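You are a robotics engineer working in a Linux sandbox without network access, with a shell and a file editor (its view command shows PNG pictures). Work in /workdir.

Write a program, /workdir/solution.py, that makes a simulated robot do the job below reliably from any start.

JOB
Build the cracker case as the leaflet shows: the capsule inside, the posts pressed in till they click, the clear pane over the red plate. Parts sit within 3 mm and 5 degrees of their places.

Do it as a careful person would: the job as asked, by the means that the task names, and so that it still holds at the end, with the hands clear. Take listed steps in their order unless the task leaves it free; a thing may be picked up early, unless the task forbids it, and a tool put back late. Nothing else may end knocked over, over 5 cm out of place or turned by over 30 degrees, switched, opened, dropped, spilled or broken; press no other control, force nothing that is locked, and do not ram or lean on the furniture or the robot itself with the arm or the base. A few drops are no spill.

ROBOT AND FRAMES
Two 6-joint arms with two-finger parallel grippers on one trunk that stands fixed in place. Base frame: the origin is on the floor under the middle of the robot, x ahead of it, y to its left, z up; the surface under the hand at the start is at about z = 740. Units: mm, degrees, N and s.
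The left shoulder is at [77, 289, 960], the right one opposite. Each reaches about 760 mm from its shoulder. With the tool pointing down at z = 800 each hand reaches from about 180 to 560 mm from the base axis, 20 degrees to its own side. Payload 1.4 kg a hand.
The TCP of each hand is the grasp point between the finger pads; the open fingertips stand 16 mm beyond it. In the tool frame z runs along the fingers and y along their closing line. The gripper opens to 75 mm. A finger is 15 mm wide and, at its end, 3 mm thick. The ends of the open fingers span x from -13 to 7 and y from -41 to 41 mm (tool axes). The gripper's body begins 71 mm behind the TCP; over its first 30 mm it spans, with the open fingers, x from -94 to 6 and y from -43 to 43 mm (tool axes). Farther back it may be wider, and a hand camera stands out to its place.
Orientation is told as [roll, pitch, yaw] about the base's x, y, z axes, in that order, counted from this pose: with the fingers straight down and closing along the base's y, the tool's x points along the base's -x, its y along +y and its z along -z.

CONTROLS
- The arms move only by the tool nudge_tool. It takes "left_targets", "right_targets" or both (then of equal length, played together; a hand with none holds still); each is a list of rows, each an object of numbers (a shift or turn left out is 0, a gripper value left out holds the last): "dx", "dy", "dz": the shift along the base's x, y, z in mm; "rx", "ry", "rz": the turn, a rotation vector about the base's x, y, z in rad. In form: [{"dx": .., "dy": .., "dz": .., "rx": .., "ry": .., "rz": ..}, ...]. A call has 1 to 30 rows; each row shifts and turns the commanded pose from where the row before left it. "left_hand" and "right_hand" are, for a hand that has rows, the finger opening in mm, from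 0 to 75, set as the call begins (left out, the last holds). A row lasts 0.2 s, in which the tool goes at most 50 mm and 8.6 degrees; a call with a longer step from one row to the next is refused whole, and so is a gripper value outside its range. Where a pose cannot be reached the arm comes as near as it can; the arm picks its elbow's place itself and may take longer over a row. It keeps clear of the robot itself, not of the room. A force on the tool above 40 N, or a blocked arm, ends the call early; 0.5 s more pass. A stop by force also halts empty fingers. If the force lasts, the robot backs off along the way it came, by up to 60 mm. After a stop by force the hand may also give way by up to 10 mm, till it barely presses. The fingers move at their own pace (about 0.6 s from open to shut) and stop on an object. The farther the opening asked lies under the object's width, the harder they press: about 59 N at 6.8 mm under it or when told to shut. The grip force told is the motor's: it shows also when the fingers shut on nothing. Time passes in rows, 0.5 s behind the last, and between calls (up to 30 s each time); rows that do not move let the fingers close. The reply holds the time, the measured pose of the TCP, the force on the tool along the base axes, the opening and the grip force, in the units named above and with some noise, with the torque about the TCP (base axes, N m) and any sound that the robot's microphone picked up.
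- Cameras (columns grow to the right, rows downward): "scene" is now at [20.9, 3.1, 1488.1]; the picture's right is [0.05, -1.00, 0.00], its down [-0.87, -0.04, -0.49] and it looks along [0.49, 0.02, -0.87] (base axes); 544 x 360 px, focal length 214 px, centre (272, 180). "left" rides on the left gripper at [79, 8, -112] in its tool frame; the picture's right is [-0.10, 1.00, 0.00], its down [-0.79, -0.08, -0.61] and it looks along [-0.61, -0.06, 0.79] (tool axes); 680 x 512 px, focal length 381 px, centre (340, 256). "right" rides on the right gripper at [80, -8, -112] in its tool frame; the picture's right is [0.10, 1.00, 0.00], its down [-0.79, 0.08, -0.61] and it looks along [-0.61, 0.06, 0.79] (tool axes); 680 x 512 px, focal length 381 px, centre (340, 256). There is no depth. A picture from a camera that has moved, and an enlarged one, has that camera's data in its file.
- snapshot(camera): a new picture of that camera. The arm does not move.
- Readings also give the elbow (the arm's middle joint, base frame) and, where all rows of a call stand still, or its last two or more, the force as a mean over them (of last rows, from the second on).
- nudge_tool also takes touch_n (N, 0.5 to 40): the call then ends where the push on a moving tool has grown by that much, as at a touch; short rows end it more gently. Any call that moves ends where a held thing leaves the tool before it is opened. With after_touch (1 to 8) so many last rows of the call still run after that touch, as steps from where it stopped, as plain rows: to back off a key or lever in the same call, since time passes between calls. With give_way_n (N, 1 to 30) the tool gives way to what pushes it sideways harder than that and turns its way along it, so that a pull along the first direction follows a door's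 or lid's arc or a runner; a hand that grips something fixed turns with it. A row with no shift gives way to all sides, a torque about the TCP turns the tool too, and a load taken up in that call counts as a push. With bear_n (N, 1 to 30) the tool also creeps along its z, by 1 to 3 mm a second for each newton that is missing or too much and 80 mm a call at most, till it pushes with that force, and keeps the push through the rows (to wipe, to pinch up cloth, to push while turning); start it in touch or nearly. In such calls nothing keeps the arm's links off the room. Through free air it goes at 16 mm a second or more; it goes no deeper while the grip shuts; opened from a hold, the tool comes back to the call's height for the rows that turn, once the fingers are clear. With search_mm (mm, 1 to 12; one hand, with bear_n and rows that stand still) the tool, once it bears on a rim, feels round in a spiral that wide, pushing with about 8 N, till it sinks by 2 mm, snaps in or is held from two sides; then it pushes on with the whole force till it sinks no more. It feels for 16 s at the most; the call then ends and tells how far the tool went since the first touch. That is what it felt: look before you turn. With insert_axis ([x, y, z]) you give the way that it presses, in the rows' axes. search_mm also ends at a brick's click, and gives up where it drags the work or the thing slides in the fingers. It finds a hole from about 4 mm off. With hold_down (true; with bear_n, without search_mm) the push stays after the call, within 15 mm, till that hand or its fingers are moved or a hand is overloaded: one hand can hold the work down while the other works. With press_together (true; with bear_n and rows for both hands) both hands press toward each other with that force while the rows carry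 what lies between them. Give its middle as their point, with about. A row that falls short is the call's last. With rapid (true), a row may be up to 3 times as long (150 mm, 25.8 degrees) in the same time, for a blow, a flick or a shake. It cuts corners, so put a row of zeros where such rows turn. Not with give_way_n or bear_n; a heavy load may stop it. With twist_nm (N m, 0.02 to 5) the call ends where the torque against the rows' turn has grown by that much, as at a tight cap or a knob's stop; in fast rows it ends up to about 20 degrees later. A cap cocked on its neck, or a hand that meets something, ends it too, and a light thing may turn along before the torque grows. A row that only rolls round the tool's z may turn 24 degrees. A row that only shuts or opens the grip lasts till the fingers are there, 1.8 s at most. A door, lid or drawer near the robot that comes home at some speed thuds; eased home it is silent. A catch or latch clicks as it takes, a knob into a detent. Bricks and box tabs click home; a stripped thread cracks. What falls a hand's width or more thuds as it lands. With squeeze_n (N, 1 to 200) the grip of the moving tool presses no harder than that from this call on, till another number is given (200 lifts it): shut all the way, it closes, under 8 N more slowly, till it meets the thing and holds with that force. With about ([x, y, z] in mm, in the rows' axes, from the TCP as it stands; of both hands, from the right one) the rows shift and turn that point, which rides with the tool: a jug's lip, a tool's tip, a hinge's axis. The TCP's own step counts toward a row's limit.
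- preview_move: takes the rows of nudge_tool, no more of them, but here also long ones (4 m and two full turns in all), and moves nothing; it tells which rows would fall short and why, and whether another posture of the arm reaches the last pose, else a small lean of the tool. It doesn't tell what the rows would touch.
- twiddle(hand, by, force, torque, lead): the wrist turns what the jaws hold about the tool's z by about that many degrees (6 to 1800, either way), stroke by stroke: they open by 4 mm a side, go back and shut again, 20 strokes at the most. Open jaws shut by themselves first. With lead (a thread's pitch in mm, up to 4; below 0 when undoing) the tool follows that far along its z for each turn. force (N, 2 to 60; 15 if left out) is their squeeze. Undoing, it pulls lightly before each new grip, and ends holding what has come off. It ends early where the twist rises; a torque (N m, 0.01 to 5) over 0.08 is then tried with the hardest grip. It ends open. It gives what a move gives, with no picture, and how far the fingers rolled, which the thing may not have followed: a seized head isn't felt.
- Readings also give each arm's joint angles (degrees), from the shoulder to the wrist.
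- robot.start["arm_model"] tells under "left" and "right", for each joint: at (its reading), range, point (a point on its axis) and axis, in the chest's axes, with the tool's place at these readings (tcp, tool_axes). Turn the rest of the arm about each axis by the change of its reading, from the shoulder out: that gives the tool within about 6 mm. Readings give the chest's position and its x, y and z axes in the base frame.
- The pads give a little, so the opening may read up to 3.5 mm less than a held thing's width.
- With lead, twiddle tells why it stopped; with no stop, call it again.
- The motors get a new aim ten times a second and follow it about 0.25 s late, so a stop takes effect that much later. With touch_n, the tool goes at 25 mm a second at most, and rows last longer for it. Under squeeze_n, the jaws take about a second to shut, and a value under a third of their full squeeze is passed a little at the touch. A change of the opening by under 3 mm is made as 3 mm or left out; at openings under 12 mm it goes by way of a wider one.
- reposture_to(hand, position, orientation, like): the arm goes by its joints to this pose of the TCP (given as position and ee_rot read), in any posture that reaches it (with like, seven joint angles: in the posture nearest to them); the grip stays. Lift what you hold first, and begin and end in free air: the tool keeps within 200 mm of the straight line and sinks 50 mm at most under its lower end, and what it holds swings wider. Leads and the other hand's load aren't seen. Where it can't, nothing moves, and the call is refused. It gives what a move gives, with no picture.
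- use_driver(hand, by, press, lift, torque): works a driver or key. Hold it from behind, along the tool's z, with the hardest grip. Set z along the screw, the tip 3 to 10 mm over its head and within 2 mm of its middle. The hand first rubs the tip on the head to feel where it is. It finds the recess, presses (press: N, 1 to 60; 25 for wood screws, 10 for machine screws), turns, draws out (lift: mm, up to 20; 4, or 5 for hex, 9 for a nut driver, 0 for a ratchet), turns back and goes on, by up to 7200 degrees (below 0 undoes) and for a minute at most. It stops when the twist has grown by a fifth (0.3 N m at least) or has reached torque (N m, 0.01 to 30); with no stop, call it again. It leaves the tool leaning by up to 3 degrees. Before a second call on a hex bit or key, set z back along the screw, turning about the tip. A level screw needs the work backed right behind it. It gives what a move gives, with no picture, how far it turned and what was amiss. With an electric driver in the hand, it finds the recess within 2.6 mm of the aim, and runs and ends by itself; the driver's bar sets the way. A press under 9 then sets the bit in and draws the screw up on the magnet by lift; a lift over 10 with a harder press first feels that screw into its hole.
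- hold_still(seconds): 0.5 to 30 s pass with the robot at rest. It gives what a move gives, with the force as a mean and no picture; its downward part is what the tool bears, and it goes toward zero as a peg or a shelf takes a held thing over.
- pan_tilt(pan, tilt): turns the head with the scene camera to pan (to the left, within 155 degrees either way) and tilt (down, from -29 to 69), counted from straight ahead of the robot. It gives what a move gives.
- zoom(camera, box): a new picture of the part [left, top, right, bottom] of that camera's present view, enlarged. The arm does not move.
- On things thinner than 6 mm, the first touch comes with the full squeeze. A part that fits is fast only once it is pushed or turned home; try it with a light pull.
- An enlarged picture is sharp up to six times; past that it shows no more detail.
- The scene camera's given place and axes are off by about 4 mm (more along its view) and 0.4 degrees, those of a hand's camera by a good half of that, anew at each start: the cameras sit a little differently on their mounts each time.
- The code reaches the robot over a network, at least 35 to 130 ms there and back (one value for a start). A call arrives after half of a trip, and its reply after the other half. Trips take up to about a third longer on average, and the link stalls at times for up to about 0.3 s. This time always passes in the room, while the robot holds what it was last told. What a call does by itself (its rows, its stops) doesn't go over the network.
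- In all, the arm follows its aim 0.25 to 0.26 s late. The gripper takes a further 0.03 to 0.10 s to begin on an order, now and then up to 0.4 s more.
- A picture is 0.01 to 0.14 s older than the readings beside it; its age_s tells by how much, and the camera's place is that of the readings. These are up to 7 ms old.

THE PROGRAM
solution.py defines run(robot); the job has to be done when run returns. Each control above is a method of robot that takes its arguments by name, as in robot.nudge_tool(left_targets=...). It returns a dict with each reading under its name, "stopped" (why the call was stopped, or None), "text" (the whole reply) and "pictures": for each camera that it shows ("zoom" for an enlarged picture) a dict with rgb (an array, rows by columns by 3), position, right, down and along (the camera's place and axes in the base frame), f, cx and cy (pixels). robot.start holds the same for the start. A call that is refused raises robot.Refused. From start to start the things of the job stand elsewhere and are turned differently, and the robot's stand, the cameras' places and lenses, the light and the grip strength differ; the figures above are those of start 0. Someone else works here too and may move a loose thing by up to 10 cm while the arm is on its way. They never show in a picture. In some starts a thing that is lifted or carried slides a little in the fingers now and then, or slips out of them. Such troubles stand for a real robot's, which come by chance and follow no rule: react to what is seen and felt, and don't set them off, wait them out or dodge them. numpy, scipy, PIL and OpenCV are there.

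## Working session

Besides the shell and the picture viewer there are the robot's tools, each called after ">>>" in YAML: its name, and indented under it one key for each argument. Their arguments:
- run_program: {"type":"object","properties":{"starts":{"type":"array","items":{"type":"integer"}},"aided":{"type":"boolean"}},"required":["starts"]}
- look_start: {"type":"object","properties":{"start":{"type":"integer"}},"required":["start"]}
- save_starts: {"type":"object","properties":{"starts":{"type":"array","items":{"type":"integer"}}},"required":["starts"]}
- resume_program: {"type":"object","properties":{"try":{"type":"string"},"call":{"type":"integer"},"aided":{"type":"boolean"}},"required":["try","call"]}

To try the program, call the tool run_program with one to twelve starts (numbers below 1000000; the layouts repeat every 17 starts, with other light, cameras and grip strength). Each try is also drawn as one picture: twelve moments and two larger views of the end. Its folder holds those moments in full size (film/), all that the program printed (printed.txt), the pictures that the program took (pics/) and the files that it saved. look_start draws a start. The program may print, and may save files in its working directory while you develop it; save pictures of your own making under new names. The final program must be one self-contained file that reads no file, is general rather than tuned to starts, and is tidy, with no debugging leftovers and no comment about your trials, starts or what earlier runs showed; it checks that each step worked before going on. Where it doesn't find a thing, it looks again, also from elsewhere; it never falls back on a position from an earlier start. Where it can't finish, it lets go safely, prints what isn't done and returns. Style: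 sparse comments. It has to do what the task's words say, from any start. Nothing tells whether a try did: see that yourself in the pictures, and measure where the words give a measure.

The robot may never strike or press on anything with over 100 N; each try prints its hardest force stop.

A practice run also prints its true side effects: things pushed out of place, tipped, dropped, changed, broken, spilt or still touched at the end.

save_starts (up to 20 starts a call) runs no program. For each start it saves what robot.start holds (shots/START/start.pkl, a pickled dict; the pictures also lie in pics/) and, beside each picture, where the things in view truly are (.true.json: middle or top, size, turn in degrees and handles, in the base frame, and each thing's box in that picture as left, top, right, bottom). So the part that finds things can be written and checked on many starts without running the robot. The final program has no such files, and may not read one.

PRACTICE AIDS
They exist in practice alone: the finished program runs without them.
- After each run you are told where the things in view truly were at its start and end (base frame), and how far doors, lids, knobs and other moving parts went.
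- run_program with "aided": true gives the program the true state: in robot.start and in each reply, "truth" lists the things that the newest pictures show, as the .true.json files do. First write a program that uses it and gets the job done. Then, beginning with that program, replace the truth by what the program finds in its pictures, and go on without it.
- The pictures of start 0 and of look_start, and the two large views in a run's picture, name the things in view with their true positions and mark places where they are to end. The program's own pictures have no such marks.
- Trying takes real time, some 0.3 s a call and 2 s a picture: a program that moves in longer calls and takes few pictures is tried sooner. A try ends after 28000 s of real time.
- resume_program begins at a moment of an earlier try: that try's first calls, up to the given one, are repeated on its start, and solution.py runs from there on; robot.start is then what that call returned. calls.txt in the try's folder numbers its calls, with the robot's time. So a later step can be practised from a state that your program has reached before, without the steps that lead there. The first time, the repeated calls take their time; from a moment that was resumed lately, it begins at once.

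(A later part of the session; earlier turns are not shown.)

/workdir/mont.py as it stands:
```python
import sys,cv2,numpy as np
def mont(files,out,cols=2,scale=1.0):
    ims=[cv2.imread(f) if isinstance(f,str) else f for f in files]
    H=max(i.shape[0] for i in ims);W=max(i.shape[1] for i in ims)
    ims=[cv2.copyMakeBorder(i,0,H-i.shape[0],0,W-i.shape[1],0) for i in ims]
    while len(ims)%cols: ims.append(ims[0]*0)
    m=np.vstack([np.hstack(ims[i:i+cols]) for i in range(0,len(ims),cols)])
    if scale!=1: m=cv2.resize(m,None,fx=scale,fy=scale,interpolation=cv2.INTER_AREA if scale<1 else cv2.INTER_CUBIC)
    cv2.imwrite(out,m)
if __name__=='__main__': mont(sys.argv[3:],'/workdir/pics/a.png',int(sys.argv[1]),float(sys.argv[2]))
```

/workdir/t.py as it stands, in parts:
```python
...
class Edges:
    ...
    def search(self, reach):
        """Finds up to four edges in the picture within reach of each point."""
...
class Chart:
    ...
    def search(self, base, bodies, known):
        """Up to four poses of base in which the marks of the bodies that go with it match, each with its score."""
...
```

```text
truly, at the end (base frame, mm): case plinth middle [342.0, -10.0, 755.0], turned 177.0 degrees; blue pane middle [576.0, -266.0, 814.0], turned -85.0 degrees; blue pane middle [441.0, -277.0, 814.0], turned -85.0 degrees; blue pane middle [531.0, -270.0, 814.0], turned -85.0 degrees; clear pane middle [486.0, -273.0, 814.0], turned -85.0 degrees; drying capsule middle [342.0, -10.0, 780.0], turned 113.0 degrees; top frame middle [399.0, 218.0, 750.0], turned 164.0 degrees; case lid middle [654.0, 306.0, 758.0], turned -67.0 degrees; slotted post middle [334.0, -151.0, 821.0], turned -96.0 degrees; slotted post middle [346.0, -195.0, 820.0], turned -98.0 degrees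; slotted post middle [339.0, -246.0, 820.0], turned -98.0 degrees; slotted post middle [331.0, -298.0, 820.0], turned -98.0 degrees; white cracker box left lid wing middle [335.0, -517.0, 741.0], turned to 0.0 degrees (shut 90.0, open 0.0); white cracker box left back ear middle [325.0, -621.0, 741.0], turned to 0.0 degrees (shut 90.0, open 0.0); white cracker box lid flap middle [445.0, -424.0, 741.0], turned to 0.0 degrees (shut 90.0, open 0.0); white cracker box lid middle [445.0, -520.0, 741.0], turned to 0.0 degrees (shut 90.0, open 0.0)
truly, parts that move: white cracker box lid flap turns from 90 (shut) to 0 (open) degrees: 0 at the start, 0 to 0 on the way, 0 at the end; white cracker box left lid wing turns from 90 (shut) to 0 (open) degrees: 0 at the start, 0 to 0 on the way, 0 at the end; white cracker box left back ear turns from 90 (shut) to 0 (open) degrees: 0 at the start, 0 to 0 on the way, 0 at the end; white cracker box lid turns from 90 (shut) to 0 (open) degrees: 0 at the start, 0 to 0 on the way, 0 at the end
Mishap: the capsule is not seen where it was
Mishap: a post is not seen where it was
Mishap: a post is not seen where it was
Mishap: a post is not seen where it was
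Mishap: a post is not seen where it was
Mishap: a post is not seen where it was
Not done: a post, a post, a post, a post, a blue pane, a blue pane, a blue pane, the clear pane, the top frame, the lid

start 120: the program ran to its end; ended at 581 s after 333 calls; force stops 0; side effects: none; picture: runs/030_start120/film.png
truly, at the start (base frame, mm): case plinth middle [480.0, 73.0, 755.0], turned 123.0 degrees; blue pane middle [515.0, -188.0, 814.0], turned -96.0 degrees; blue pane middle [381.0, -174.0, 814.0], turned -96.0 degrees; blue pane middle [470.0, -184.0, 814.0], turned -96.0 degrees; clear pane middle [426.0, -179.0, 814.0], turned -96.0 degrees; drying capsule middle [267.0, -49.0, 756.0], turned 70.0 degrees; top frame middle [340.0, 306.0, 750.0], turned -92.0 degrees; case lid middle [548.0, 325.0, 758.0], turned 79.0 degrees; slotted post middle [282.0, -121.0, 820.0], turned -96.0 degrees; slotted post middle [277.0, -173.0, 820.0], turned -96.0 degrees; slotted post middle [271.0, -225.0, 820.0], turned -96.0 degrees; slotted post middle [266.0, -277.0, 820.0], turned -96.0 degrees; white cracker box left lid wing middle [285.0, -467.0, 741.0], turned to 0.0 degrees (shut 90.0, open 0.0); white cracker box left back ear middle [275.0, -571.0, 741.0], turned to 0.0 degrees (shut 90.0, open 0.0); white cracker box lid middle [395.0, -470.0, 741.0], turned to 0.0 degrees (shut 90.0, open 0.0); white cracker box lid flap middle [395.0, -374.0, 741.0], turned to 0.0 degrees (shut 90.0, open 0.0)
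truly, at the end (base frame, mm): case plinth middle [298.0, 23.0, 755.0], turned 87.0 degrees; blue pane middle [227.0, 27.0, 828.0], turned -93.0 degrees; top frame middle [297.0, 24.0, 892.0], turned -93.0 degrees; case lid middle [297.0, 23.0, 914.0], turned -3.0 degrees; slotted post middle [223.0, -43.0, 822.0], turned -93.0 degrees; slotted post middle [230.0, 97.0, 822.0], turned -2.0 degrees; white cracker box left lid wing middle [285.0, -467.0, 741.0], turned to 0.0 degrees (shut 90.0, open 0.0); white cracker box left back ear middle [275.0, -571.0, 741.0], turned to 0.0 degrees (shut 90.0, open 0.0); white cracker box lid middle [395.0, -470.0, 741.0], turned to 0.0 degrees (shut 90.0, open 0.0); white cracker box left side middle [275.0, -677.0, 741.0], turned to 0.0 degrees (shut 90.0, open 0.0); white cracker box back wall middle [395.0, -571.0, 741.0], turned to -0.0 degrees (shut 90.0, open 0.0); white cracker box lid flap middle [395.0, -374.0, 741.0], turned to 0.0 degrees (shut 90.0, open 0.0); white cracker box middle [395.0, -677.0, 741.0], turned 0.0 degrees; post holder middle [274.0, -199.0, 751.0], turned -96.0 degrees; white cracker box right lid wing middle [506.0, -467.0, 741.0], turned to 0.0 degrees (shut 90.0, open 0.0); white cracker box left front ear middle [275.0, -784.0, 741.0], turned to -0.0 degrees (shut 90.0, open 0.0)
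truly, parts that move: white cracker box left lid wing turns from 90 (shut) to 0 (open) degrees: 0 at the start, 0 to 0 on the way, 0 at the end; white cracker box left back ear turns from 90 (shut) to 0 (open) degrees: 0 at the start, 0 to 0 on the way, 0 at the end; white cracker box lid turns from 90 (shut) to 0 (open) degrees: 0 at the start, 0 to 0 on the way, 0 at the end; white cracker box lid flap turns from 90 (shut) to 0 (open) degrees: 0 at the start, 0 to 0 on the way, 0 at the end; white cracker box left side turns from 90 (shut) to 0 (open) degrees: 0 at the start, 0 to 0 on the way, 0 at the end; white cracker box right lid wing turns from 90 (shut) to 0 (open) degrees: 0 at the start, 0 to 0 on the way, 0 at the end; white cracker box back wall turns from 90 (shut) to 0 (open) degrees: -0 at the start, -0 to -0 on the way, -0 at the end; white cracker box left front ear turns from 90 (shut) to 0 (open) degrees: -0 at the start, -0 to -0 on the way, -0 at the end
The cracker case is built.

start 121: the program ran to its end; ended at 582 s after 332 calls; force stops 0; side effects: none; picture: runs/030_start121/film.png
truly, at the start (base frame, mm): case plinth middle [429.0, 35.0, 755.0], turned 7.0 degrees; blue pane middle [614.0, -299.0, 814.0], turned -100.0 degrees; blue pane middle [481.0, -275.0, 814.0], turned -100.0 degrees; blue pane middle [570.0, -291.0, 814.0], turned -100.0 degrees; clear pane middle [525.0, -283.0, 814.0], turned -100.0 degrees; drying capsule middle [521.0, -110.0, 756.0], turned -163.0 degrees; top frame middle [421.0, 277.0, 750.0], turned -85.0 degrees; case lid middle [691.0, 322.0, 758.0], turned -161.0 degrees; slotted post middle [373.0, -112.0, 820.0], turned -93.0 degrees; slotted post middle [370.0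, -164.0, 820.0], turned -93.0 degrees; slotted post middle [367.0, -216.0, 820.0], turned -93.0 degrees; slotted post middle [364.0, -268.0, 820.0], turned -93.0 degrees; white cracker box left lid wing middle [385.0, -517.0, 741.0], turned to 0.0 degrees (shut 90.0, open 0.0); white cracker box left back ear middle [375.0, -621.0, 741.0], turned to 0.0 degrees (shut 90.0, open 0.0); white cracker box lid flap middle [495.0, -424.0, 741.0], turned to 0.0 degrees (shut 90.0, open 0.0); white cracker box lid middle [495.0, -520.0, 741.0], turned to 0.0 degrees (shut 90.0, open 0.0)
truly, at the end (base frame, mm): case plinth middle [382.0, 12.0, 755.0], turned -2.0 degrees; blue pane middle [312.0, 15.0, 828.0], turned -92.0 degrees; top frame middle [382.0, 12.0, 892.0], turned -91.0 degrees; case lid middle [383.0, 13.0, 914.0], turned 179.0 degrees; slotted post middle [314.0, 84.0, 822.0], turned -92.0 degrees; slotted post middle [310.0, -56.0, 822.0], turned -92.0 degrees; white cracker box left lid wing middle [385.0, -517.0, 741.0], turned to 0.0 degrees (shut 90.0, open 0.0); white cracker box left back ear middle [375.0, -621.0, 741.0], turned to 0.0 degrees (shut 90.0, open 0.0); white cracker box lid flap middle [495.0, -424.0, 741.0], turned to 0.0 degrees (shut 90.0, open 0.0); white cracker box lid middle [495.0, -520.0, 741.0], turned to 0.0 degrees (shut 90.0, open 0.0); post holder middle [367.0, -190.0, 751.0], turned -93.0 degrees; white cracker box left side middle [374.0, -727.0, 741.0], turned to 0.0 degrees (shut 90.0, open 0.0); white cracker box back wall middle [495.0, -621.0, 741.0], turned to -0.0 degrees (shut 90.0, open 0.0); pane holder middle [506.0, -280.0, 757.0], turned -110.0 degrees
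truly, parts that move: white cracker box left lid wing turns from 90 (shut) to 0 (open) degrees: 0 at the start, 0 to 0 on the way, 0 at the end; white cracker box left back ear turns from 90 (shut) to 0 (open) degrees: 0 at the start, 0 to 0 on the way, 0 at the end; white cracker box lid flap turns from 90 (shut) to 0 (open) degrees: 0 at the start, 0 to 0 on the way, 0 at the end; white cracker box lid turns from 90 (shut) to 0 (open) degrees: 0 at the start, 0 to 0 on the way, 0 at the end; white cracker box right lid wing turns from 90 (shut) to 0 (open) degrees: 0 at the start, 0 to 0 on the way, 0 at the end; white cracker box left side turns from 90 (shut) to 0 (open) degrees: 0 at the start, 0 to 0 on the way, 0 at the end; white cracker box back wall turns from 90 (shut) to 0 (open) degrees: -0 at the start, -0 to -0 on the way, -0 at the end
The cracker case is built.

start 123: the program ran to its end; ended at 574 s after 355 calls; force stops 0; side effects: none; picture: runs/030_start123/film.png
truly, at the start (base frame, mm): case plinth middle [446.0, -100.0, 755.0], turned -98.0 degrees; blue pane middle [598.0, -308.0, 814.0], turned -78.0 degrees; blue pane middle [466.0, -336.0, 814.0], turned -78.0 degrees; blue pane middle [554.0, -317.0, 814.0], turned -78.0 degrees; clear pane middle [510.0, -327.0, 814.0], turned -78.0 degrees; drying capsule middle [640.0, -56.0, 756.0], turned -75.0 degrees; top frame middle [419.0, 123.0, 750.0], turned -93.0 degrees; case lid middle [621.0, 181.0, 758.0], turned -177.0 degrees; slotted post middle [304.0, -247.0, 820.0], turned -90.0 degrees; slotted post middle [304.0, -299.0, 820.0], turned -90.0 degrees; slotted post middle [304.0, -351.0, 820.0], turned -90.0 degrees; slotted post middle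 [304.0, -403.0, 820.0], turned -90.0 degrees; post holder middle [304.0, -325.0, 751.0], turned -90.0 degrees; pane holder middle [532.0, -322.0, 757.0], turned -78.0 degrees; white cracker box lid flap middle [445.0, -524.0, 741.0], turned to 0.0 degrees (shut 90.0, open 0.0); white cracker box left lid wing middle [335.0, -617.0, 741.0], turned to 0.0 degrees (shut 90.0, open 0.0)
truly, at the end (base frame, mm): case plinth middle [359.0, -109.0, 755.0], turned -99.0 degrees; clear pane middle [290.0, -99.0, 828.0], turned 81.0 degrees; drying capsule middle [360.0, -109.0, 780.0], turned -20.0 degrees; top frame middle [360.0, -109.0, 892.0], turned -99.0 degrees; case lid middle [361.0, -110.0, 914.0], turned 171.0 degrees; slotted post middle [440.0, -51.0, 822.0], turned -99.0 degrees; slotted post middle [301.0, -29.0, 822.0], turned 81.0 degrees; slotted post middle [280.0, -168.0, 822.0], turned -8.0 degrees; post holder middle [303.0, -325.0, 751.0], turned -90.0 degrees; white cracker box left lid wing middle [335.0, -617.0, 741.0], turned to 0.0 degrees (shut 90.0, open 0.0); white cracker box lid flap middle [445.0, -524.0, 741.0], turned to 0.0 degrees (shut 90.0, open 0.0); white cracker box left back ear middle [325.0, -721.0, 741.0], turned to 0.0 degrees (shut 90.0, open 0.0); white cracker box lid middle [445.0, -620.0, 741.0], turned to 0.0 degrees (shut 90.0, open 0.0); pane holder middle [491.0, -331.0, 757.0], turned -75.0 degrees
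truly, parts that move: white cracker box lid flap turns from 90 (shut) to 0 (open) degrees: 0 at the start, 0 to 0 on the way, 0 at the end; white cracker box left lid wing turns from 90 (shut) to 0 (open) degrees: 0 at the start, 0 to 0 on the way, 0 at the end; white cracker box left back ear turns from 90 (shut) to 0 (open) degrees: 0 at the start, 0 to 0 on the way, 0 at the end; white cracker box lid turns from 90 (shut) to 0 (open) degrees: 0 at the start, 0 to 0 on the way, 0 at the end; white cracker box right lid wing turns from 90 (shut) to 0 (open) degrees: 0 at the start, 0 to 0 on the way, 0 at the end
Mishap: a blue pane is not seen where it was
Mishap: a blue pane is not seen where it was
The cracker case is built.

start 124: the program ran to its end; ended at 537 s after 318 calls; force stops 0; side effects: none; picture: runs/030_start124/film.png
truly, at the start (base frame, mm): case plinth middle [459.0, 31.0, 755.0], turned 29.0 degrees; blue pane middle [558.0, -215.0, 814.0], turned -107.0 degrees; blue pane middle [429.0, -177.0, 814.0], turned -107.0 degrees; blue pane middle [515.0, -202.0, 814.0], turned -107.0 degrees; clear pane middle [472.0, -190.0, 814.0], turned -107.0 degrees; drying capsule middle [289.0, 11.0, 756.0], turned 139.0 degrees; top frame middle [322.0, 326.0, 750.0], turned 98.0 degrees; case lid middle [508.0, 364.0, 758.0], turned -172.0 degrees; slotted post middle [310.0, -146.0, 820.0], turned -78.0 degrees; slotted post middle [320.0, -197.0, 820.0], turned -78.0 degrees; slotted post middle [331.0, -248.0, 820.0], turned -78.0 degrees; slotted post middle [342.0, -299.0, 820.0], turned -78.0 degrees; white cracker box left lid wing middle [285.0, -467.0, 741.0], turned to 0.0 degrees (shut 90.0, open 0.0);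 white cracker box left back ear middle [275.0, -571.0, 741.0], turned to 0.0 degrees (shut 90.0, open 0.0); white cracker box lid middle [395.0, -470.0, 741.0], turned to 0.0 degrees (shut 90.0, open 0.0); white cracker box lid flap middle [395.0, -374.0, 741.0], turned to 0.0 degrees (shut 90.0, open 0.0)
truly, at the end (base frame, mm): case plinth middle [305.0, -7.0, 755.0], turned 12.0 degrees; blue pane middle [237.0, -21.0, 828.0], turned -78.0 degrees; top frame middle [305.0, -5.0, 892.0], turned 102.0 degrees; case lid middle [305.0, -5.0, 914.0], turned 102.0 degrees; slotted post middle [251.0, -89.0, 822.0], turned -168.0 degrees; slotted post middle [222.0, 48.0, 822.0], turned -168.0 degrees; white cracker box left lid wing middle [285.0, -467.0, 741.0], turned to 0.0 degrees (shut 90.0, open 0.0); white cracker box left back ear middle [275.0, -571.0, 741.0], turned to 0.0 degrees (shut 90.0, open 0.0); white cracker box lid middle [395.0, -470.0, 741.0], turned to 0.0 degrees (shut 90.0, open 0.0); white cracker box lid flap middle [395.0, -374.0, 741.0], turned to 0.0 degrees (shut 90.0, open 0.0); white cracker box back wall middle [395.0, -571.0, 741.0], turned to -0.0 degrees (shut 90.0, open 0.0); white cracker box left side middle [274.0, -677.0, 741.0], turned to 0.0 degrees (shut 90.0, open 0.0); post holder middle [325.0, -223.0, 751.0], turned -78.0 degrees; white cracker box middle [395.0, -677.0, 741.0], turned 0.0 degrees; white cracker box right lid wing middle [505.0, -467.0, 741.0], turned to 0.0 degrees (shut 90.0, open 0.0); white cracker box left front ear middle [274.0, -784.0, 741.0], turned to -0.0 degrees (shut 90.0, open 0.0)
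truly, parts that move: white cracker box left lid wing turns from 90 (shut) to 0 (open) degrees: 0 at the start, 0 to 0 on the way, 0 at the end; white cracker box left back ear turns from 90 (shut) to 0 (open) degrees: 0 at the start, 0 to 0 on the way, 0 at the end; white cracker box lid turns from 90 (shut) to 0 (open) degrees: 0 at the start, 0 to 0 on the way, 0 at the end; white cracker box lid flap turns from 90 (shut) to 0 (open) degrees: 0 at the start, 0 to 0 on the way, 0 at the end; white cracker box right lid wing turns from 90 (shut) to 0 (open) degrees: 0 at the start, 0 to 0 on the way, 0 at the end; white cracker box back wall turns from 90 (shut) to 0 (open) degrees: -0 at the start, -0 to -0 on the way, -0 at the end; white cracker box left side turns from 90 (shut) to 0 (open) degrees: 0 at the start, 0 to 0 on the way, 0 at the end; white cracker box left front ear turns from 90 (shut) to 0 (open) degrees: -0 at the start, -0 to -0 on the way, -0 at the end
The cracker case is built.

start 126: the program ran to its end; ended at 585 s after 323 calls; force stops 0; side effects: none; picture: runs/030_start126/film.png
truly, at the start (base frame, mm): case plinth middle [456.0, -104.0, 755.0], turned 99.0 degrees; blue pane middle [514.0, -291.0, 814.0], turned -86.0 degrees; blue pane middle [379.0, -301.0, 814.0], turned -86.0 degrees; blue pane middle [469.0, -294.0, 814.0], turned -86.0 degrees; clear pane middle [424.0, -298.0, 814.0], turned -86.0 degrees; drying capsule middle [275.0, -128.0, 756.0], turned 166.0 degrees; top frame middle [315.0, 173.0, 750.0], turned -93.0 degrees; case lid middle [605.0, 178.0, 758.0], turned -98.0 degrees; slotted post middle [298.0, -264.0, 820.0], turned -103.0 degrees; slotted post middle [286.0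, -315.0, 820.0], turned -103.0 degrees; slotted post middle [275.0, -366.0, 820.0], turned -103.0 degrees; slotted post middle [263.0, -417.0, 820.0], turned -103.0 degrees; post holder middle [281.0, -340.0, 751.0], turned -103.0 degrees; pane holder middle [446.0, -296.0, 757.0], turned -86.0 degrees; white cracker box lid flap middle [395.0, -524.0, 741.0], turned to 0.0 degrees (shut 90.0, open 0.0)
truly, at the end (base frame, mm): case plinth middle [293.0, -92.0, 755.0], turned 89.0 degrees; blue pane middle [222.0, -91.0, 828.0], turned 89.0 degrees; blue pane middle [291.0, -162.0, 828.0], turned -1.0 degrees; clear pane middle [362.0, -93.0, 828.0], turned 89.0 degrees; drying capsule middle [292.0, -92.0, 780.0], turned -130.0 degrees; top frame middle [293.0, -92.0, 892.0], turned -91.0 degrees; case lid middle [293.0, -92.0, 914.0], turned 180.0 degrees; slotted post middle [362.0, -163.0, 822.0], turned 180.0 degrees; slotted post middle [222.0, -161.0, 822.0], turned 0.0 degrees; slotted post middle [223.0, -21.0, 822.0], turned 90.0 degrees; post holder middle [280.0, -340.0, 751.0], turned -103.0 degrees; white cracker box left lid wing middle [285.0, -617.0, 741.0], turned to 0.0 degrees (shut 90.0, open 0.0); white cracker box lid flap middle [395.0, -524.0, 741.0], turned to 0.0 degrees (shut 90.0, open 0.0); white cracker box lid middle [395.0, -620.0, 741.0], turned to 0.0 degrees (shut 90.0, open 0.0); white cracker box left back ear middle [275.0, -721.0, 741.0], turned to 0.0 degrees (shut 90.0, open 0.0); pane holder middle [446.0, -296.0, 757.0], turned -86.0 degrees
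truly, parts that move: white cracker box lid flap turns from 90 (shut) to 0 (open) degrees: 0 at the start, 0 to 0 on the way, 0 at the end; white cracker box left lid wing turns from 90 (shut) to 0 (open) degrees: 0 at the start, 0 to 0 on the way, 0 at the end; white cracker box lid turns from 90 (shut) to 0 (open) degrees: 0 at the start, 0 to 0 on the way, 0 at the end; white cracker box left back ear turns from 90 (shut) to 0 (open) degrees: 0 at the start, 0 to 0 on the way, 0 at the end
Mishap: the left arm was stopped: stopped in row 10 (left hand): the held thing left the tool; the commanded pose is now the measured one
The cracker case is built.
```

```bash
cd /workdir && grep -v "line_up" runs/030_start139/log.txt | awk -F'[][]' '$2>=28 && $2<=150' | cut -c1-200 | head -90
```

```text
[31] fit 28 0.3s  plin:0.81/0.73 caps:0.93/0.90 <e capsule 0.9mm 2.0d> <ight hand 1.5mm 0.2d>
[31] placed the capsule [ 0.6  0.1 -0.7  0.7  1.9 -0. ]
[31] == checkpoint set_capsule sim 46 real 64
[31] plinth [528.9 -99.8 764.6] 1.4017946033982838 -> [455.  -71.8 764.6] -13.598205396601717
[31] ring right 1.6256815867673835 16.0
[33] fit 29 0.3s  plin:0.84/0.77 <ight hand 2.2mm 0.2d>
[35] at grasp [-1.2 -1.6 -1.6  0.  -0.3 -0.4]
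[37] width 48.1
[38] slide [-11.4   4.6   0.1   0.    2.    0.7] [ 4.6 -0.6  0.8] [ 1.4 -0.   0.9  4.4  3.1 -1.4]
[39] slide [-8.4 -0.2 -0.1 -0.1  2.2  0.2] [4.8 0.8 2.4] [ 0.9 -0.   1.1  3.2  2.4 -1.2]
[40] slide [-8.1 -0.5 -0.3 -0.1  1.5  0.2] [ 3.  -0.5  2. ] [ 0.8 -0.1  1.4  2.1  1.6 -1.1]
[41] slide [-7.8 -0.9 -0.3 -0.1  1.4  0.2] [ 0.4 -1.1  2.3] [ 0.7 -0.   1.2  1.4  1.  -0.9]
[45] fit 30 0.4s  plin:0.82/0.74 <he plinth 2.8mm 0.1d> <ight hand 2.1mm 0.2d>
[45] plinth off goal [-5.8 -3.4  0.1  0.  -0.   0.1]
[45] == checkpoint place_plinth sim 69 real 95
[45] choose [2.4 0.5 0.3 0.5 2.5 0.7 0.6 0.7 2.1 0.8 0.6 0.8 1.8 0.5 0.3 0.5] (1, 3, 0, 2) 3
[45] take a post right tilt 12 [  0.   0. 118.] place [-70. -70.   0.   0.   0. 180.]
[47] fit 31 0.6s  post:0.97/0.97 <ight hand 2.8mm 0.9d>
[48] at grasp [-0.2 -1.9 -0.1  0.  -0.2 -0.3]
[49] width 19.4
[53] fit 32 0.5s  plin:0.83/0.81 post:0.86/0.77 <a post 1.6mm 0.4d> <ight hand 1.3mm 0.1d>
[55] fit 33 0.4s  plin:0.84/0.83 post:0.88/0.83 <ight hand 1.8mm 0.3d>
[57] fit 34 0.6s  plin:0.84/0.83 post:0.90/0.85
[58] entered 1.5299125044897437 [1.1 0.3 7.1]
[59] press 17 [-1.2  0.  18.1] [-3.4  0.6 -1.3]
[63] fit 35 0.4s 
[63] == checkpoint set_post sim 103 real 159
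[63] choose [2.1 0.5 0.5 2.5 0.7 0.7 2.  0.6 0.6] (2, 1, 0) 0
[63] take a post right tilt 20 [  0.   0. 118.] place [ 70. -70.   0.  -0.  -0. -90.]
[65] fit 36 0.2s  post:0.73/0.67 <ight hand 4.5mm 0.4d>
[65] fit 37 0.2s  post:0.72/0.67 <ight hand 4.5mm 0.4d>
[67] fit 38 0.2s  post:0.69/0.71
[67] fit 39 0.2s  post:0.69/0.71
[69] at grasp [ 0.  -1.5  0.9  0.  -0.1 -0.6]
[70] width 19.4
[73] fit 40 0.3s  plin:0.95/0.96 post:0.79/0.84 <a post 2.4mm 0.5d> <ight hand 1.7mm 0.3d>
[75] fit 41 0.3s  plin:0.94/0.96 post:0.78/0.75
[77] fit 42 0.2s  plin:0.96/0.97 post:0.77/0.75
[79] fit 43 0.2s  plin:0.94/0.94 post:0.80/0.82
[80] entered 1.093970227315026 [2.8 0.8 8.3]
[81] press 17 [ 0.6 -0.3 18.2] [ 3.3 -0.9 -3.4]
[85] fit 44 0.2s  <ight hand 1.5mm 0.1d>
[85] == checkpoint set_post sim 135 real 215
[85] choose [2.5 0.6 2.  0.6] (1, 0) 0
[85] take a post right tilt 20 [  0.   0. 118.] place [-70.  70.   0.   0.   0.  90.]
[87] fit 45 0.2s  post:0.95/0.95 <ight hand 1.6mm 0.4d>
[89] at grasp [ 0.1  0.8 -0.8 -0.4  0.1 -0. ]
[90] width 19.6
[94] fit 46 0.2s  plin:0.81/0.75 post:0.75/0.60 <a post 5.8mm 2.8d> <ight hand 2.7mm 0.5d>
[94] fit 47 0.2s  plin:0.82/0.77 post:0.77/0.59 <a post 5.5mm 3.1d> <ight hand 2.7mm 0.5d>
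[96] fit 48 0.3s  plin:0.69/0.63 post:0.80/0.59
[96] fit 49 0.2s  plin:0.69/0.63 post:0.80/0.59
[98] fit 50 0.2s  plin:0.79/0.71 post:0.80/0.63
[100] fit 51 0.2s  plin:0.70/0.61 post:0.80/0.61
[100] fit 52 0.2s  plin:0.70/0.61 post:0.80/0.62
[101] entered 12.048552595339856 [ 1.6 -0.1 10.7]
[104] fit 53 0.2s  plin:0.74/0.68 post:0.80/0.60
[104] fit 54 0.2s  plin:0.74/0.67 post:0.83/0.63
[106] fit 55 0.2s  plin:0.69/0.63 post:0.79/0.51
[106] fit 56 0.2s  plin:0.69/0.63 post:0.80/0.48
[108] fit 57 0.2s  plin:0.70/0.62 post:0.78/0.53
[108] fit 58 0.2s  plin:0.70/0.62 post:0.78/0.53
[109] entered 11.59562199656557 [ 2.   1.7 11.5]
[112] fit 59 0.2s  plin:0.79/0.72 post:0.79/0.51 <a post 1.4mm 0.5d>
[113] entered 11.620725736971622 [ 1.5  0.6 11.1]
[116] fit 60 0.2s  plin:0.78/0.77 post:0.82/0.53 <a post 3.3mm 1.1d>
[118] fit 61 0.2s  plin:0.86/0.85 post:0.90/0.91 <a post 2.1mm 0.8d>
[120] fit 62 0.2s  plin:0.95/0.96 post:0.92/0.94
[121] entered 0.04739584228013882 [-1.8 -1.7  4.1]
[122] press 17 [ 1.3 -0.9 16.4] [ 1.5 -2.3 -3.3]
[126] fit 63 0.1s  <ight hand 1.1mm 0.1d>
[126] == checkpoint set_post sim 200 real 317
[126] choose [2.4] (0,) 0
[126] take a post left tilt 36 [  0.   0. 118.] place [70. 70.  0.  0.  0.  0.]
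[130] fit 64 0.2s  post:0.94/0.91 <left hand 7.8mm 3.2d>
[132] fit 65 0.2s  post:0.76/0.73 <left hand 2.6mm 0.3d>
[132] fit 66 0.2s  hold:0.27/0.26 <st holder 22.7mm 2.5d> post:0.27/0.28 <left hand 2.7mm 0.3d>
[132] WEAK a post 0.2565652777454087
[134] at grasp [-0.8 -1.1 -0.3  0.2  0.   0.2]
[135] width 19.4
[138] fit 67 0.2s  plin:0.89/0.78 <he plinth 1.7mm 0.6d> post:0.52/0.45 <a post 3.3mm 2.1d> <left hand 3.8mm 0.5d> <left jaws 4.1mm 0.4d>
[138] fit 68 0.2s  plin:0.89/0.78 <he plinth 1.7mm 0.6d> post:0.64/0.54 <a post 12.0mm 6.1d> <left hand 3.8mm 0.5d>
[140] fit 69 0.2s  plin:0.93/0.85 post:0.79/0.55 <a post 1.1mm 0.9d> <left hand 1.1mm 0.3d>
[142] fit 70 0.2s  plin:0.93/0.85 post:0.82/0.55 <a post 1.4mm 0.2d>
[144] fit 71 0.2s  plin:0.92/0.86 post:0.75/0.54
[144] fit 72 0.2s  plin:0.92/0.86 post:0.79/0.54
[146] fit 73 0.4s  plin:0.92/0.84 post:0.84/0.53 <a post 2.1mm 1.0d>
[147] entered 16.29990620362412 [-1.8 -0.1 12.1]
[150] fit 74 0.2s  plin:0.91/0.82 post:0.85/0.53 <a post 3.6mm 1.1d>
```

View /workdir/runs/030_start139/film.png

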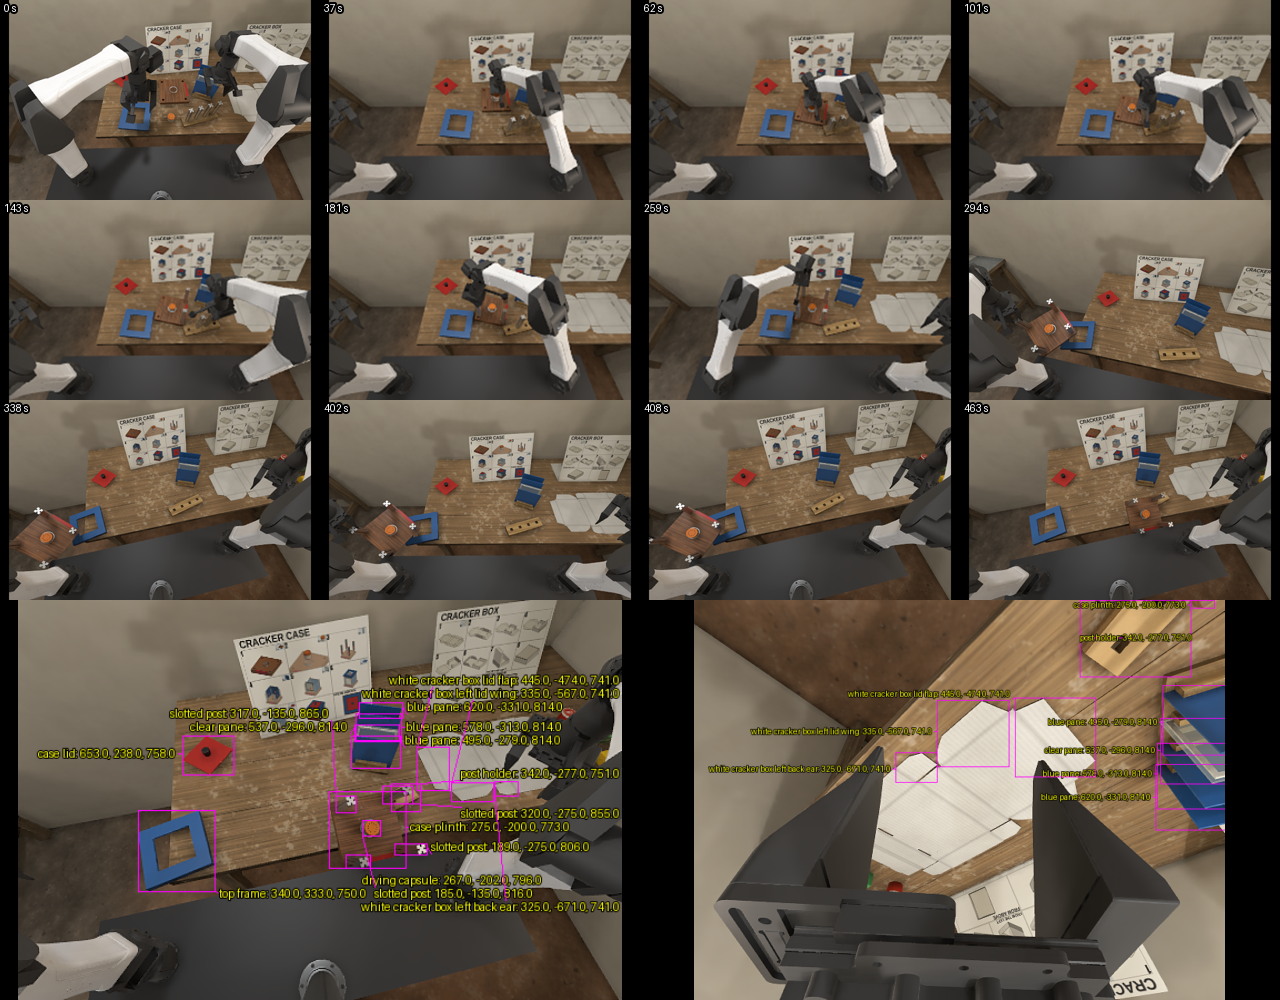

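```bash
cd /workdir && awk -F'[][]' '$2>=92 && $2<=185' runs/030_start139/log.txt | grep -v "fit 8[5-9]\|fit 9\|fit 1[0-9][0-9]\|fit 4[89]\|fit 5" | cut -c1-190 | head -70; python3 mont.py 3 0.62 runs/030_start139/fits/0{47,56,62,66,68,73}_0.jpg
```

```text
[94] fit 46 0.2s  plin:0.81/0.75 post:0.75/0.60 <a post 5.8mm 2.8d> <ight hand 2.7mm 0.5d>
[94] fit 47 0.2s  plin:0.82/0.77 post:0.77/0.59 <a post 5.5mm 3.1d> <ight hand 2.7mm 0.5d>
[96] line_up [-0.  -2.1 -1.8] [-0.1 -0.5  0.5] inhand [ -1.2  -0.1 120.1] jaws [ 0.6 -0.   0.3]
[98] line_up [-1.7  0.9  1.7] [ 0.2  0.2 -0.4] inhand [ -1.   -0.1 120.3] jaws [ 0.6 -0.   0.3]
[100] line_up [0.9 0.8 1.1] [ 0.  -0.2  0.3] inhand [ -1.2  -0.  120.1] jaws [ 0.6 -0.   0.3]
[101] entered 12.048552595339856 [ 1.6 -0.1 10.7]
[104] line_up [0.9 1.1 0.3] [0.2 0.  0. ] inhand [ -1.3   0.  120.1] jaws [ 0.6 -0.1  0.2]
[106] line_up [-1.6 -1.8  0.6] [-0.2 -0.2 -0.3] inhand [ -1.3   0.  120.1] jaws [ 0.7 -0.1  0.2]
[108] line_up [ 0.4 -1.  -1.4] [-0.1 -0.1  0.5] inhand [ -1.2   0.1 120.2] jaws [ 0.7 -0.1  0.2]
[109] entered 11.59562199656557 [ 2.   1.7 11.5]
[112] line_up [-0.2 -0.2  1.5] [ 0.1 -0.2  0.2] inhand [ -1.4   0.  120.1] jaws [ 0.7 -0.1  0.2]
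[113] entered 11.620725736971622 [ 1.5  0.6 11.1]
[116] fit 60 0.2s  plin:0.78/0.77 post:0.82/0.53 <a post 3.3mm 1.1d>
[116] line_up [3.6 1.3 2.6] [-0.1 -1.2 -0.6] inhand [ -2.5  -0.  119.6] jaws [ 0.6 -0.1  0.2]
[118] fit 61 0.2s  plin:0.86/0.85 post:0.90/0.91 <a post 2.1mm 0.8d>
[118] line_up [ 3.6 -1.7 -3.3] [-0.1 -1.2  0.4] inhand [ -2.8  -0.  119.5] jaws [ 0.7 -0.1  0.2]
[120] fit 62 0.2s  plin:0.95/0.96 post:0.92/0.94
[120] line_up [0.7 0.1 0.1] [-0.  -0.1  0.1] inhand [ -2.9  -0.1 119.4] jaws [ 0.6 -0.   0.2]
[121] entered 0.04739584228013882 [-1.8 -1.7  4.1]
[122] press 17 [ 1.3 -0.9 16.4] [ 1.5 -2.3 -3.3]
[126] fit 63 0.1s  <ight hand 1.1mm 0.1d>
[126] == checkpoint set_post sim 200 real 317
[126] choose [2.4] (0,) 0
[126] take a post left tilt 36 [  0.   0. 118.] place [70. 70.  0.  0.  0.  0.]
[130] fit 64 0.2s  post:0.94/0.91 <left hand 7.8mm 3.2d>
[132] fit 65 0.2s  post:0.76/0.73 <left hand 2.6mm 0.3d>
[132] fit 66 0.2s  hold:0.27/0.26 <st holder 22.7mm 2.5d> post:0.27/0.28 <left hand 2.7mm 0.3d>
[132] WEAK a post 0.2565652777454087
[134] at grasp [-0.8 -1.1 -0.3  0.2  0.   0.2]
[135] width 19.4
[138] fit 67 0.2s  plin:0.89/0.78 <he plinth 1.7mm 0.6d> post:0.52/0.45 <a post 3.3mm 2.1d> <left hand 3.8mm 0.5d> <left jaws 4.1mm 0.4d>
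[138] fit 68 0.2s  plin:0.89/0.78 <he plinth 1.7mm 0.6d> post:0.64/0.54 <a post 12.0mm 6.1d> <left hand 3.8mm 0.5d>
[140] fit 69 0.2s  plin:0.93/0.85 post:0.79/0.55 <a post 1.1mm 0.9d> <left hand 1.1mm 0.3d>
[140] line_up [1.4 2.4 2.4] [ 0.1 -1.2 -0.3] inhand [  4.1   0.1 108.1] jaws [ 4.   0.2 -0.2]
[142] fit 70 0.2s  plin:0.93/0.85 post:0.82/0.55 <a post 1.4mm 0.2d>
[142] line_up [1.4 1.3 0.6] [-0.  -0.4 -0.2] inhand [  4.4   0.1 109.4] jaws [ 4.   0.2 -0.3]
[144] fit 71 0.2s  plin:0.92/0.86 post:0.75/0.54
[144] fit 72 0.2s  plin:0.92/0.86 post:0.79/0.54
[144] line_up [ 3.1 -0.2  0.5] [-0.1 -0.8  0.4] inhand [  5.2   0.1 109.4] jaws [ 4.   0.1 -0.4]
[146] fit 73 0.4s  plin:0.92/0.84 post:0.84/0.53 <a post 2.1mm 1.0d>
[146] line_up [ 1.  -2.4 -0.8] [-0.4 -1.   0.1] inhand [  5.6   0.1 110.7] jaws [ 4.   0.1 -0.3]
[147] entered 16.29990620362412 [-1.8 -0.1 12.1]
[150] fit 74 0.2s  plin:0.91/0.82 post:0.85/0.53 <a post 3.6mm 1.1d>
[150] line_up [ 2.8 -0.7 -3.6] [ 0.1 -1.1  0.2] inhand [  4.4   0.2 111.8] jaws [ 4.   0.  -0.2]
[152] fit 75 0.2s  plin:0.90/0.81 post:0.88/0.54 <a post 1.6mm 0.1d>
[152] line_up [ 3.2 -1.8 -3.5] [-0.6 -0.6  0.1] inhand [  3.4   0.2 113. ] jaws [ 4.   0.  -0.1]
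[154] fit 76 0.2s  plin:0.92/0.78 post:0.83/0.56 <a post 2.9mm 2.2d>
[154] line_up [-1.7 -2.  -4.6] [-0.3  2.   0.2] inhand [  1.4   0.1 114.6] jaws [ 4.   0.  -0.1]
[156] fit 77 0.2s  plin:0.91/0.60 post:0.74/0.57
[156] fit 78 0.2s  plin:0.91/0.60 post:0.73/0.57
[156] line_up [-0.1 -0.3  3.2] [-0.  -0.   0.1] inhand [  1.3   0.  115. ] jaws [ 4.  -0.  -0.1]
[157] entered 11.605844832974412 [-4.4  1.4 10.7]
[160] fit 79 0.2s  plin:0.90/0.60 post:0.79/0.57
[160] line_up [0.3 0.6 3. ] [0.1 0.3 0.2] inhand [  0.9   0.  115. ] jaws [ 4.  -0.  -0.1]
[161] entered 11.918383092565705 [-1.1 -1.5 10.6]
[164] fit 80 0.3s  plin:0.92/0.59 post:0.80/0.57 <a post 2.2mm 0.1d>
[164] line_up [ 0.5 -2.6 -1.9] [-0.2  0.1  0.2] inhand [  0.    0.  116.9] jaws [ 4.  -0.  -0.1]
[166] fit 81 0.2s  plin:0.90/0.60 post:0.74/0.57 <a post 3.8mm 1.7d>
[166] fit 82 0.2s  plin:0.90/0.60 post:0.70/0.57 <a post 3.6mm 1.9d>
[166] line_up [-3.3 -0.4  3.9] [-0.1  1.6  0.1] inhand [ -0.9   0.  114.1] jaws [ 4.  0. -0.]
[168] fit 83 0.3s  plin:0.89/0.66 post:0.63/0.53 <a post 2.3mm 1.1d>
[168] fit 84 0.2s  plin:0.89/0.66 post:0.95/0.56 <a post 2.6mm 0.3d>
[168] line_up [ 0.8  2.  -1.4] [ 0.2 -0.3  0. ] inhand [ -1.1   0.1 116.6] jaws [ 4.  0. -0.]
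[170] line_up [ 5.  -0.7 -1.7] [-0.2 -3.   0.2] inhand [  0.5   0.  117.2] jaws [ 4.  0. -0.]
[171] entered -2.5504255087046204 [-3.1  1.9  3.4]
[172]   * nudge_tool stopped in row 4 (left hand): the arm was blocked (hand on something outside); the commanded pose is now the measured one []
[173] FAILED set_post the left arm was stopped: stopped in row 4 (left hand): the arm was blocked (hand on something outside); the commanded pose is now the measured one
[178] RESYNC left [ 0.5 -0.7  0.5  8.8  1.2 -2.5] [-0.1 -0.4  0.3 -0.9  0.1 -0.2]
[182] locate the plinth [1.9 2.5 1.8 2.2 1.7 2.2 1.7 1.7 5.5 2.1]
[182] locate the top frame [7.3 6.2 6.6 6.2 6.3 6.3 5.6 6.2 5.5 0.9]
```

View /workdir/pics/a.png

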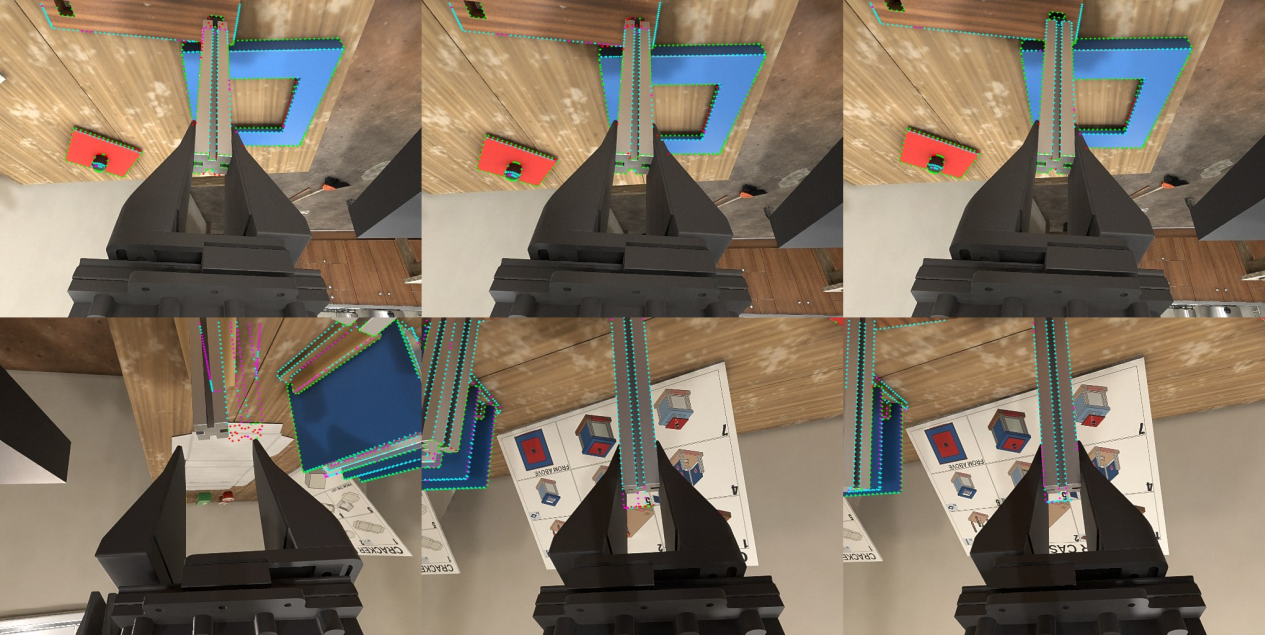

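```bash
cd /workdir && python3 - <<'E'
import re,glob
for d in sorted(glob.glob('runs/02[58]_*')+glob.glob('runs/030_*')):
    arm=None; out={'left':[],'right':[]}; n=0; miss=0; kind=''
    for l in open(d+'/log.txt'):
        m=re.search(r'take (.*) (left|right) tilt',l)
        if m: arm=m[2]; kind=m[1]
        if 'meeting' in l: arm='left' if arm=='right' else 'right'
        m=re.search(r'jaws \[\s*(\S+)',l)
        if m:
            v=float(m[1])
            if not out[arm] or abs(v-out[arm][-1])>.35: out[arm].append(v)
        m=re.search(r'entered (\S+)',l)
        if m and float(m[1])>4.5: miss+=1
    print(d[5:],out['left'],out['right'],'missed',miss)
E
```

```text
025_start100 [-1.4] [0.5] missed 0
025_start102 [-0.2] [2.2] missed 0
025_start103 [-0.9] [-0.7] missed 0
025_start104 [1.7] [0.6] missed 1
025_start105 [2.2] [0.6] missed 0
025_start106 [1.8] [-0.3] missed 2
025_start107 [0.6] [2.0] missed 0
025_start108 [1.2] [0.5] missed 0
025_start68 [0.1] [-1.8] missed 4
025_start82 [1.9] [2.5] missed 0
025_start83 [2.3] [2.0] missed 0
025_start99 [0.9] [-1.8] missed 0
028_start109 [2.0] [-1.0] missed 0
028_start110 [-2.3] [0.3] missed 0
028_start111 [0.6] [0.4] missed 0
028_start112 [0.5] [0.4] missed 0
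028_start113 [-1.3] [-1.5] missed 0
028_start114 [0.8] [-1.3] missed 0
028_start115 [-1.5] [-0.0] missed 0
028_start116 [1.1] [-0.8] missed 0
028_start118 [-2.2] [0.5] missed 0
028_start125 [0.9] [1.0] missed 0
028_start142 [0.4] [-0.1] missed 0
030_start119 [-0.9] [] missed 0
030_start120 [1.2] [2.2] missed 0
030_start121 [-1.5] [0.8] missed 0
030_start122 [-2.6] [-0.9] missed 0
030_start123 [-0.4] [1.2] missed 0
030_start124 [1.6] [0.4] missed 0
030_start126 [-2.2] [1.3] missed 0
030_start127 [0.7] [-0.8] missed 0
030_start132 [-2.0] [-0.7] missed 0
030_start139 [4.0] [0.8] missed 6
030_start159 [1.4] [2.1] missed 0
030_start176 [0.1] [-0.9] missed 0
```

```bash
cd /workdir && grep -v "line_up\|slide" runs/030_start119/log.txt | cut -c1-170 | awk -F'[][]' '$2>=7 && $2<=90' | grep -v "fit [0-9]* [0-9.]*s *$\|fit [0-9]* [0-9.]*s  <" | head -60
```

```text
[7] locate the plinth [7.5 9.5]
[7] locate the capsule [9.  7.4 9.  7.4 9.  7.4 9.  7.4]
[7] locate the top frame [9.5 7.  9.5 7.4 9.5 6.9 9.5 6.9]
[7] locate the lid [9.5 9.4 9.5 9.4 9.5 9.4 9.5 9.4]
[7] locate the post holder [9.2 7.6 9.2 7.6 7.  5.7 7.  5.7]
[7] locate the pane holder [8.4 8.5 6.2 5.6]
[10] choose [2.4] (0,) 0
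[10] take the capsule left tilt 30 [ 0.  0. 29.] place [0. 0. 0. 0. 0. 0.]
[12] fit 21 0.4s  caps:0.03/0.04 <e capsule 3.2mm 0.5d> <left hand 6.0mm 2.4d>
[12] WEAK the capsule 0.04336360519427736
[12] fit 22 0.5s  caps:0.03/0.04 <e capsule 6.3mm 0.6d> <left hand 5.8mm 2.5d>
[12] WEAK the capsule 0.04152681289251179
[12] FAILED set_capsule the capsule is not seen where it was
[20] locate the plinth [8.1 9.5 5.5 9.3]
[20] locate the capsule [8.9 6.8 8.5 6.8 8.4 6.8 8.  6.8 5.5 2.6]
[20] locate the top frame [9.5 6.8 8.5 6.8 8.5 7.3 7.5 6.9 5.5 7. ]
[20] locate the lid [9.4 9.4 8.4 9.4 8.4 9.4 7.4 9.4 5.5 8.6]
[20] locate the post holder [9.5 7.6 7.6 7.6 7.3 6.2 5.5 7.4]
[20] locate the pane holder [9.2 8.6 7.2 8.7 5.5 8.4]
[23] fit 47 0.5s  caps:0.93/0.92 <e capsule 0.4mm 0.9d>
[23] choose [2.5] (0,) 0
[23] take the capsule left tilt 30 [ 0.  0. 29.] place [0. 0. 0. 0. 0. 0.]
[25] fit 48 0.4s  caps:0.92/0.92 <e capsule 0.5mm 9.1d> <left hand 5.5mm 2.1d>
[27] fit 49 0.5s  caps:0.91/0.85 <e capsule 0.3mm 10.0d> <left hand 1.0mm 0.2d>
[28] at grasp [-1.7 -1.5 -0.4  0.1 -0.5  0.1]
[29] width 39.2
[32] fit 50 0.8s  plin:0.71/0.58 caps:0.94/0.95 <e capsule 1.2mm 1.4d> <left hand 3.9mm 0.2d>
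[32] fit 51 0.4s  plin:0.71/0.58 caps:0.92/0.94 <e capsule 1.2mm 1.4d> <left hand 3.9mm 0.2d>
[34] fit 52 0.3s  plin:0.71/0.58 caps:0.95/0.93
[34] fit 53 0.3s  plin:0.71/0.58 caps:0.95/0.93
[36] fit 54 0.3s  plin:0.68/0.47 caps:0.95/0.95
[36] fit 55 0.3s  plin:0.68/0.47 caps:0.94/0.95
[38] fit 56 0.3s  plin:0.72/0.58 caps:0.97/0.95
[38] fit 57 0.2s  plin:0.72/0.58 caps:0.97/0.95
[40] fit 58 0.2s  plin:0.68/0.48 caps:0.97/0.94
[40] fit 59 0.2s  plin:0.68/0.48 caps:0.97/0.94
[41] entered -0.5206865591393353 [-4.5  2.9  3.4]
[45] fit 60 0.2s  plin:0.81/0.67 caps:0.91/0.87 <e capsule 1.0mm 1.9d> <left hand 1.6mm 0.1d>
[45] placed the capsule [-0.5  0.6 -0.5 -1.7 -0.9  0. ]
[45] == checkpoint set_capsule sim 72 real 113
[45] plinth [523.3 -27.  764.4] 153.86823894139255 -> [341.   -7.  764.4] 177.86823894139255
[45] ring right 3.1600511690983137 24.0
[48] fit 61 0.2s  plin:0.84/0.77 <he plinth 1.2mm 0.1d> <ight hand 5.4mm 3.7d>
[50] fit 62 0.2s  plin:0.84/0.77 <ight hand 2.2mm 0.1d>
[51] at grasp [ 0.7 -0.3 -0.7  0.1  0.   0.2]
[53] width 49.7
[62] fit 63 0.2s  plin:0.82/0.74 <he plinth 2.6mm 0.5d> <ight hand 3.5mm 0.5d>
[62] plinth off goal [-1.7  0.1 -0.1 -0.   0.  -0.6]
[62] == checkpoint place_plinth sim 110 real 166
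[62] choose [0.5 0.6 1.2 0.6 0.5 0.5 1.  0.5 0.4 0.5 1.  0.5 0.2 0.3 0.9 0.3] (1, 3, 2, 0) 3
[62] take a post right tilt 12 [  0.   0. 118.] place [70. 70.  0.  0.  0.  0.]
[64] fit 64 0.2s  post:0.07/0.06 <ight hand 4.2mm 0.4d>
[64] fit 65 0.2s  post:0.08/0.06 <ight hand 4.3mm 0.3d>
[64] FAILED set_post a post is not seen where it was
[72] locate the plinth [7.1 9.1 5.5 8.8]
[72] locate the top frame [9.7 7.2 8.7 6.8 8.7 7.  7.7 7.4 5.5 6.9]
[72] locate the lid [9.4 9.4 8.4 9.4 8.4 9.4 7.4 9.4 5.5 8.6]
[72] locate the post holder [7.2 6.3 7.  5.4 5.1 5.5 5.  6.2 5.5 6.2]
[72] locate the pane holder [9.  8.8 6.9 8.7 5.5 8.6]
[75] fit 86 0.4s  post:0.12/0.12
```

```bash
cd /workdir && grep "slide" runs/030_start119/log.txt | cut -c1-150; python3 mont.py 3 0.62 runs/030_start119/fits/0{62,63,64}_0.jpg runs/030_start119/film/0[567]*.png
```

```text
[54] slide [ 6.8  1.8  1.1  0.8 -1.1  0.4] [6.5 2.6 1. ] [ 1.2  0.   1.1  5.   3.1 -0.6]
[55] slide [ 4.6 -0.7  1.3  0.2 -0.8 -0.2] [4.3 1.2 2.3] [ 1.   0.1  1.2  3.9  2.9 -0.5]
[56] slide [ 1.1 -2.3  1.6 -0.6 -0.3 -0.1] [5.6 0.8 1.9] [ 0.8  0.2  1.4  3.4  2.7 -0.1]
[57] slide [-0.6 -2.8  1.9 -0.7 -0.1 -0.2] [3.8 2.  2.2] [0.8 0.3 1.4 3.4 2.4 0.2]
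[58] slide [ 0.6 -2.6  2.4 -0.7 -0.   0.2] [3.7 0.9 4.1] [0.8 0.4 1.5 3.5 2.2 0.4]
```

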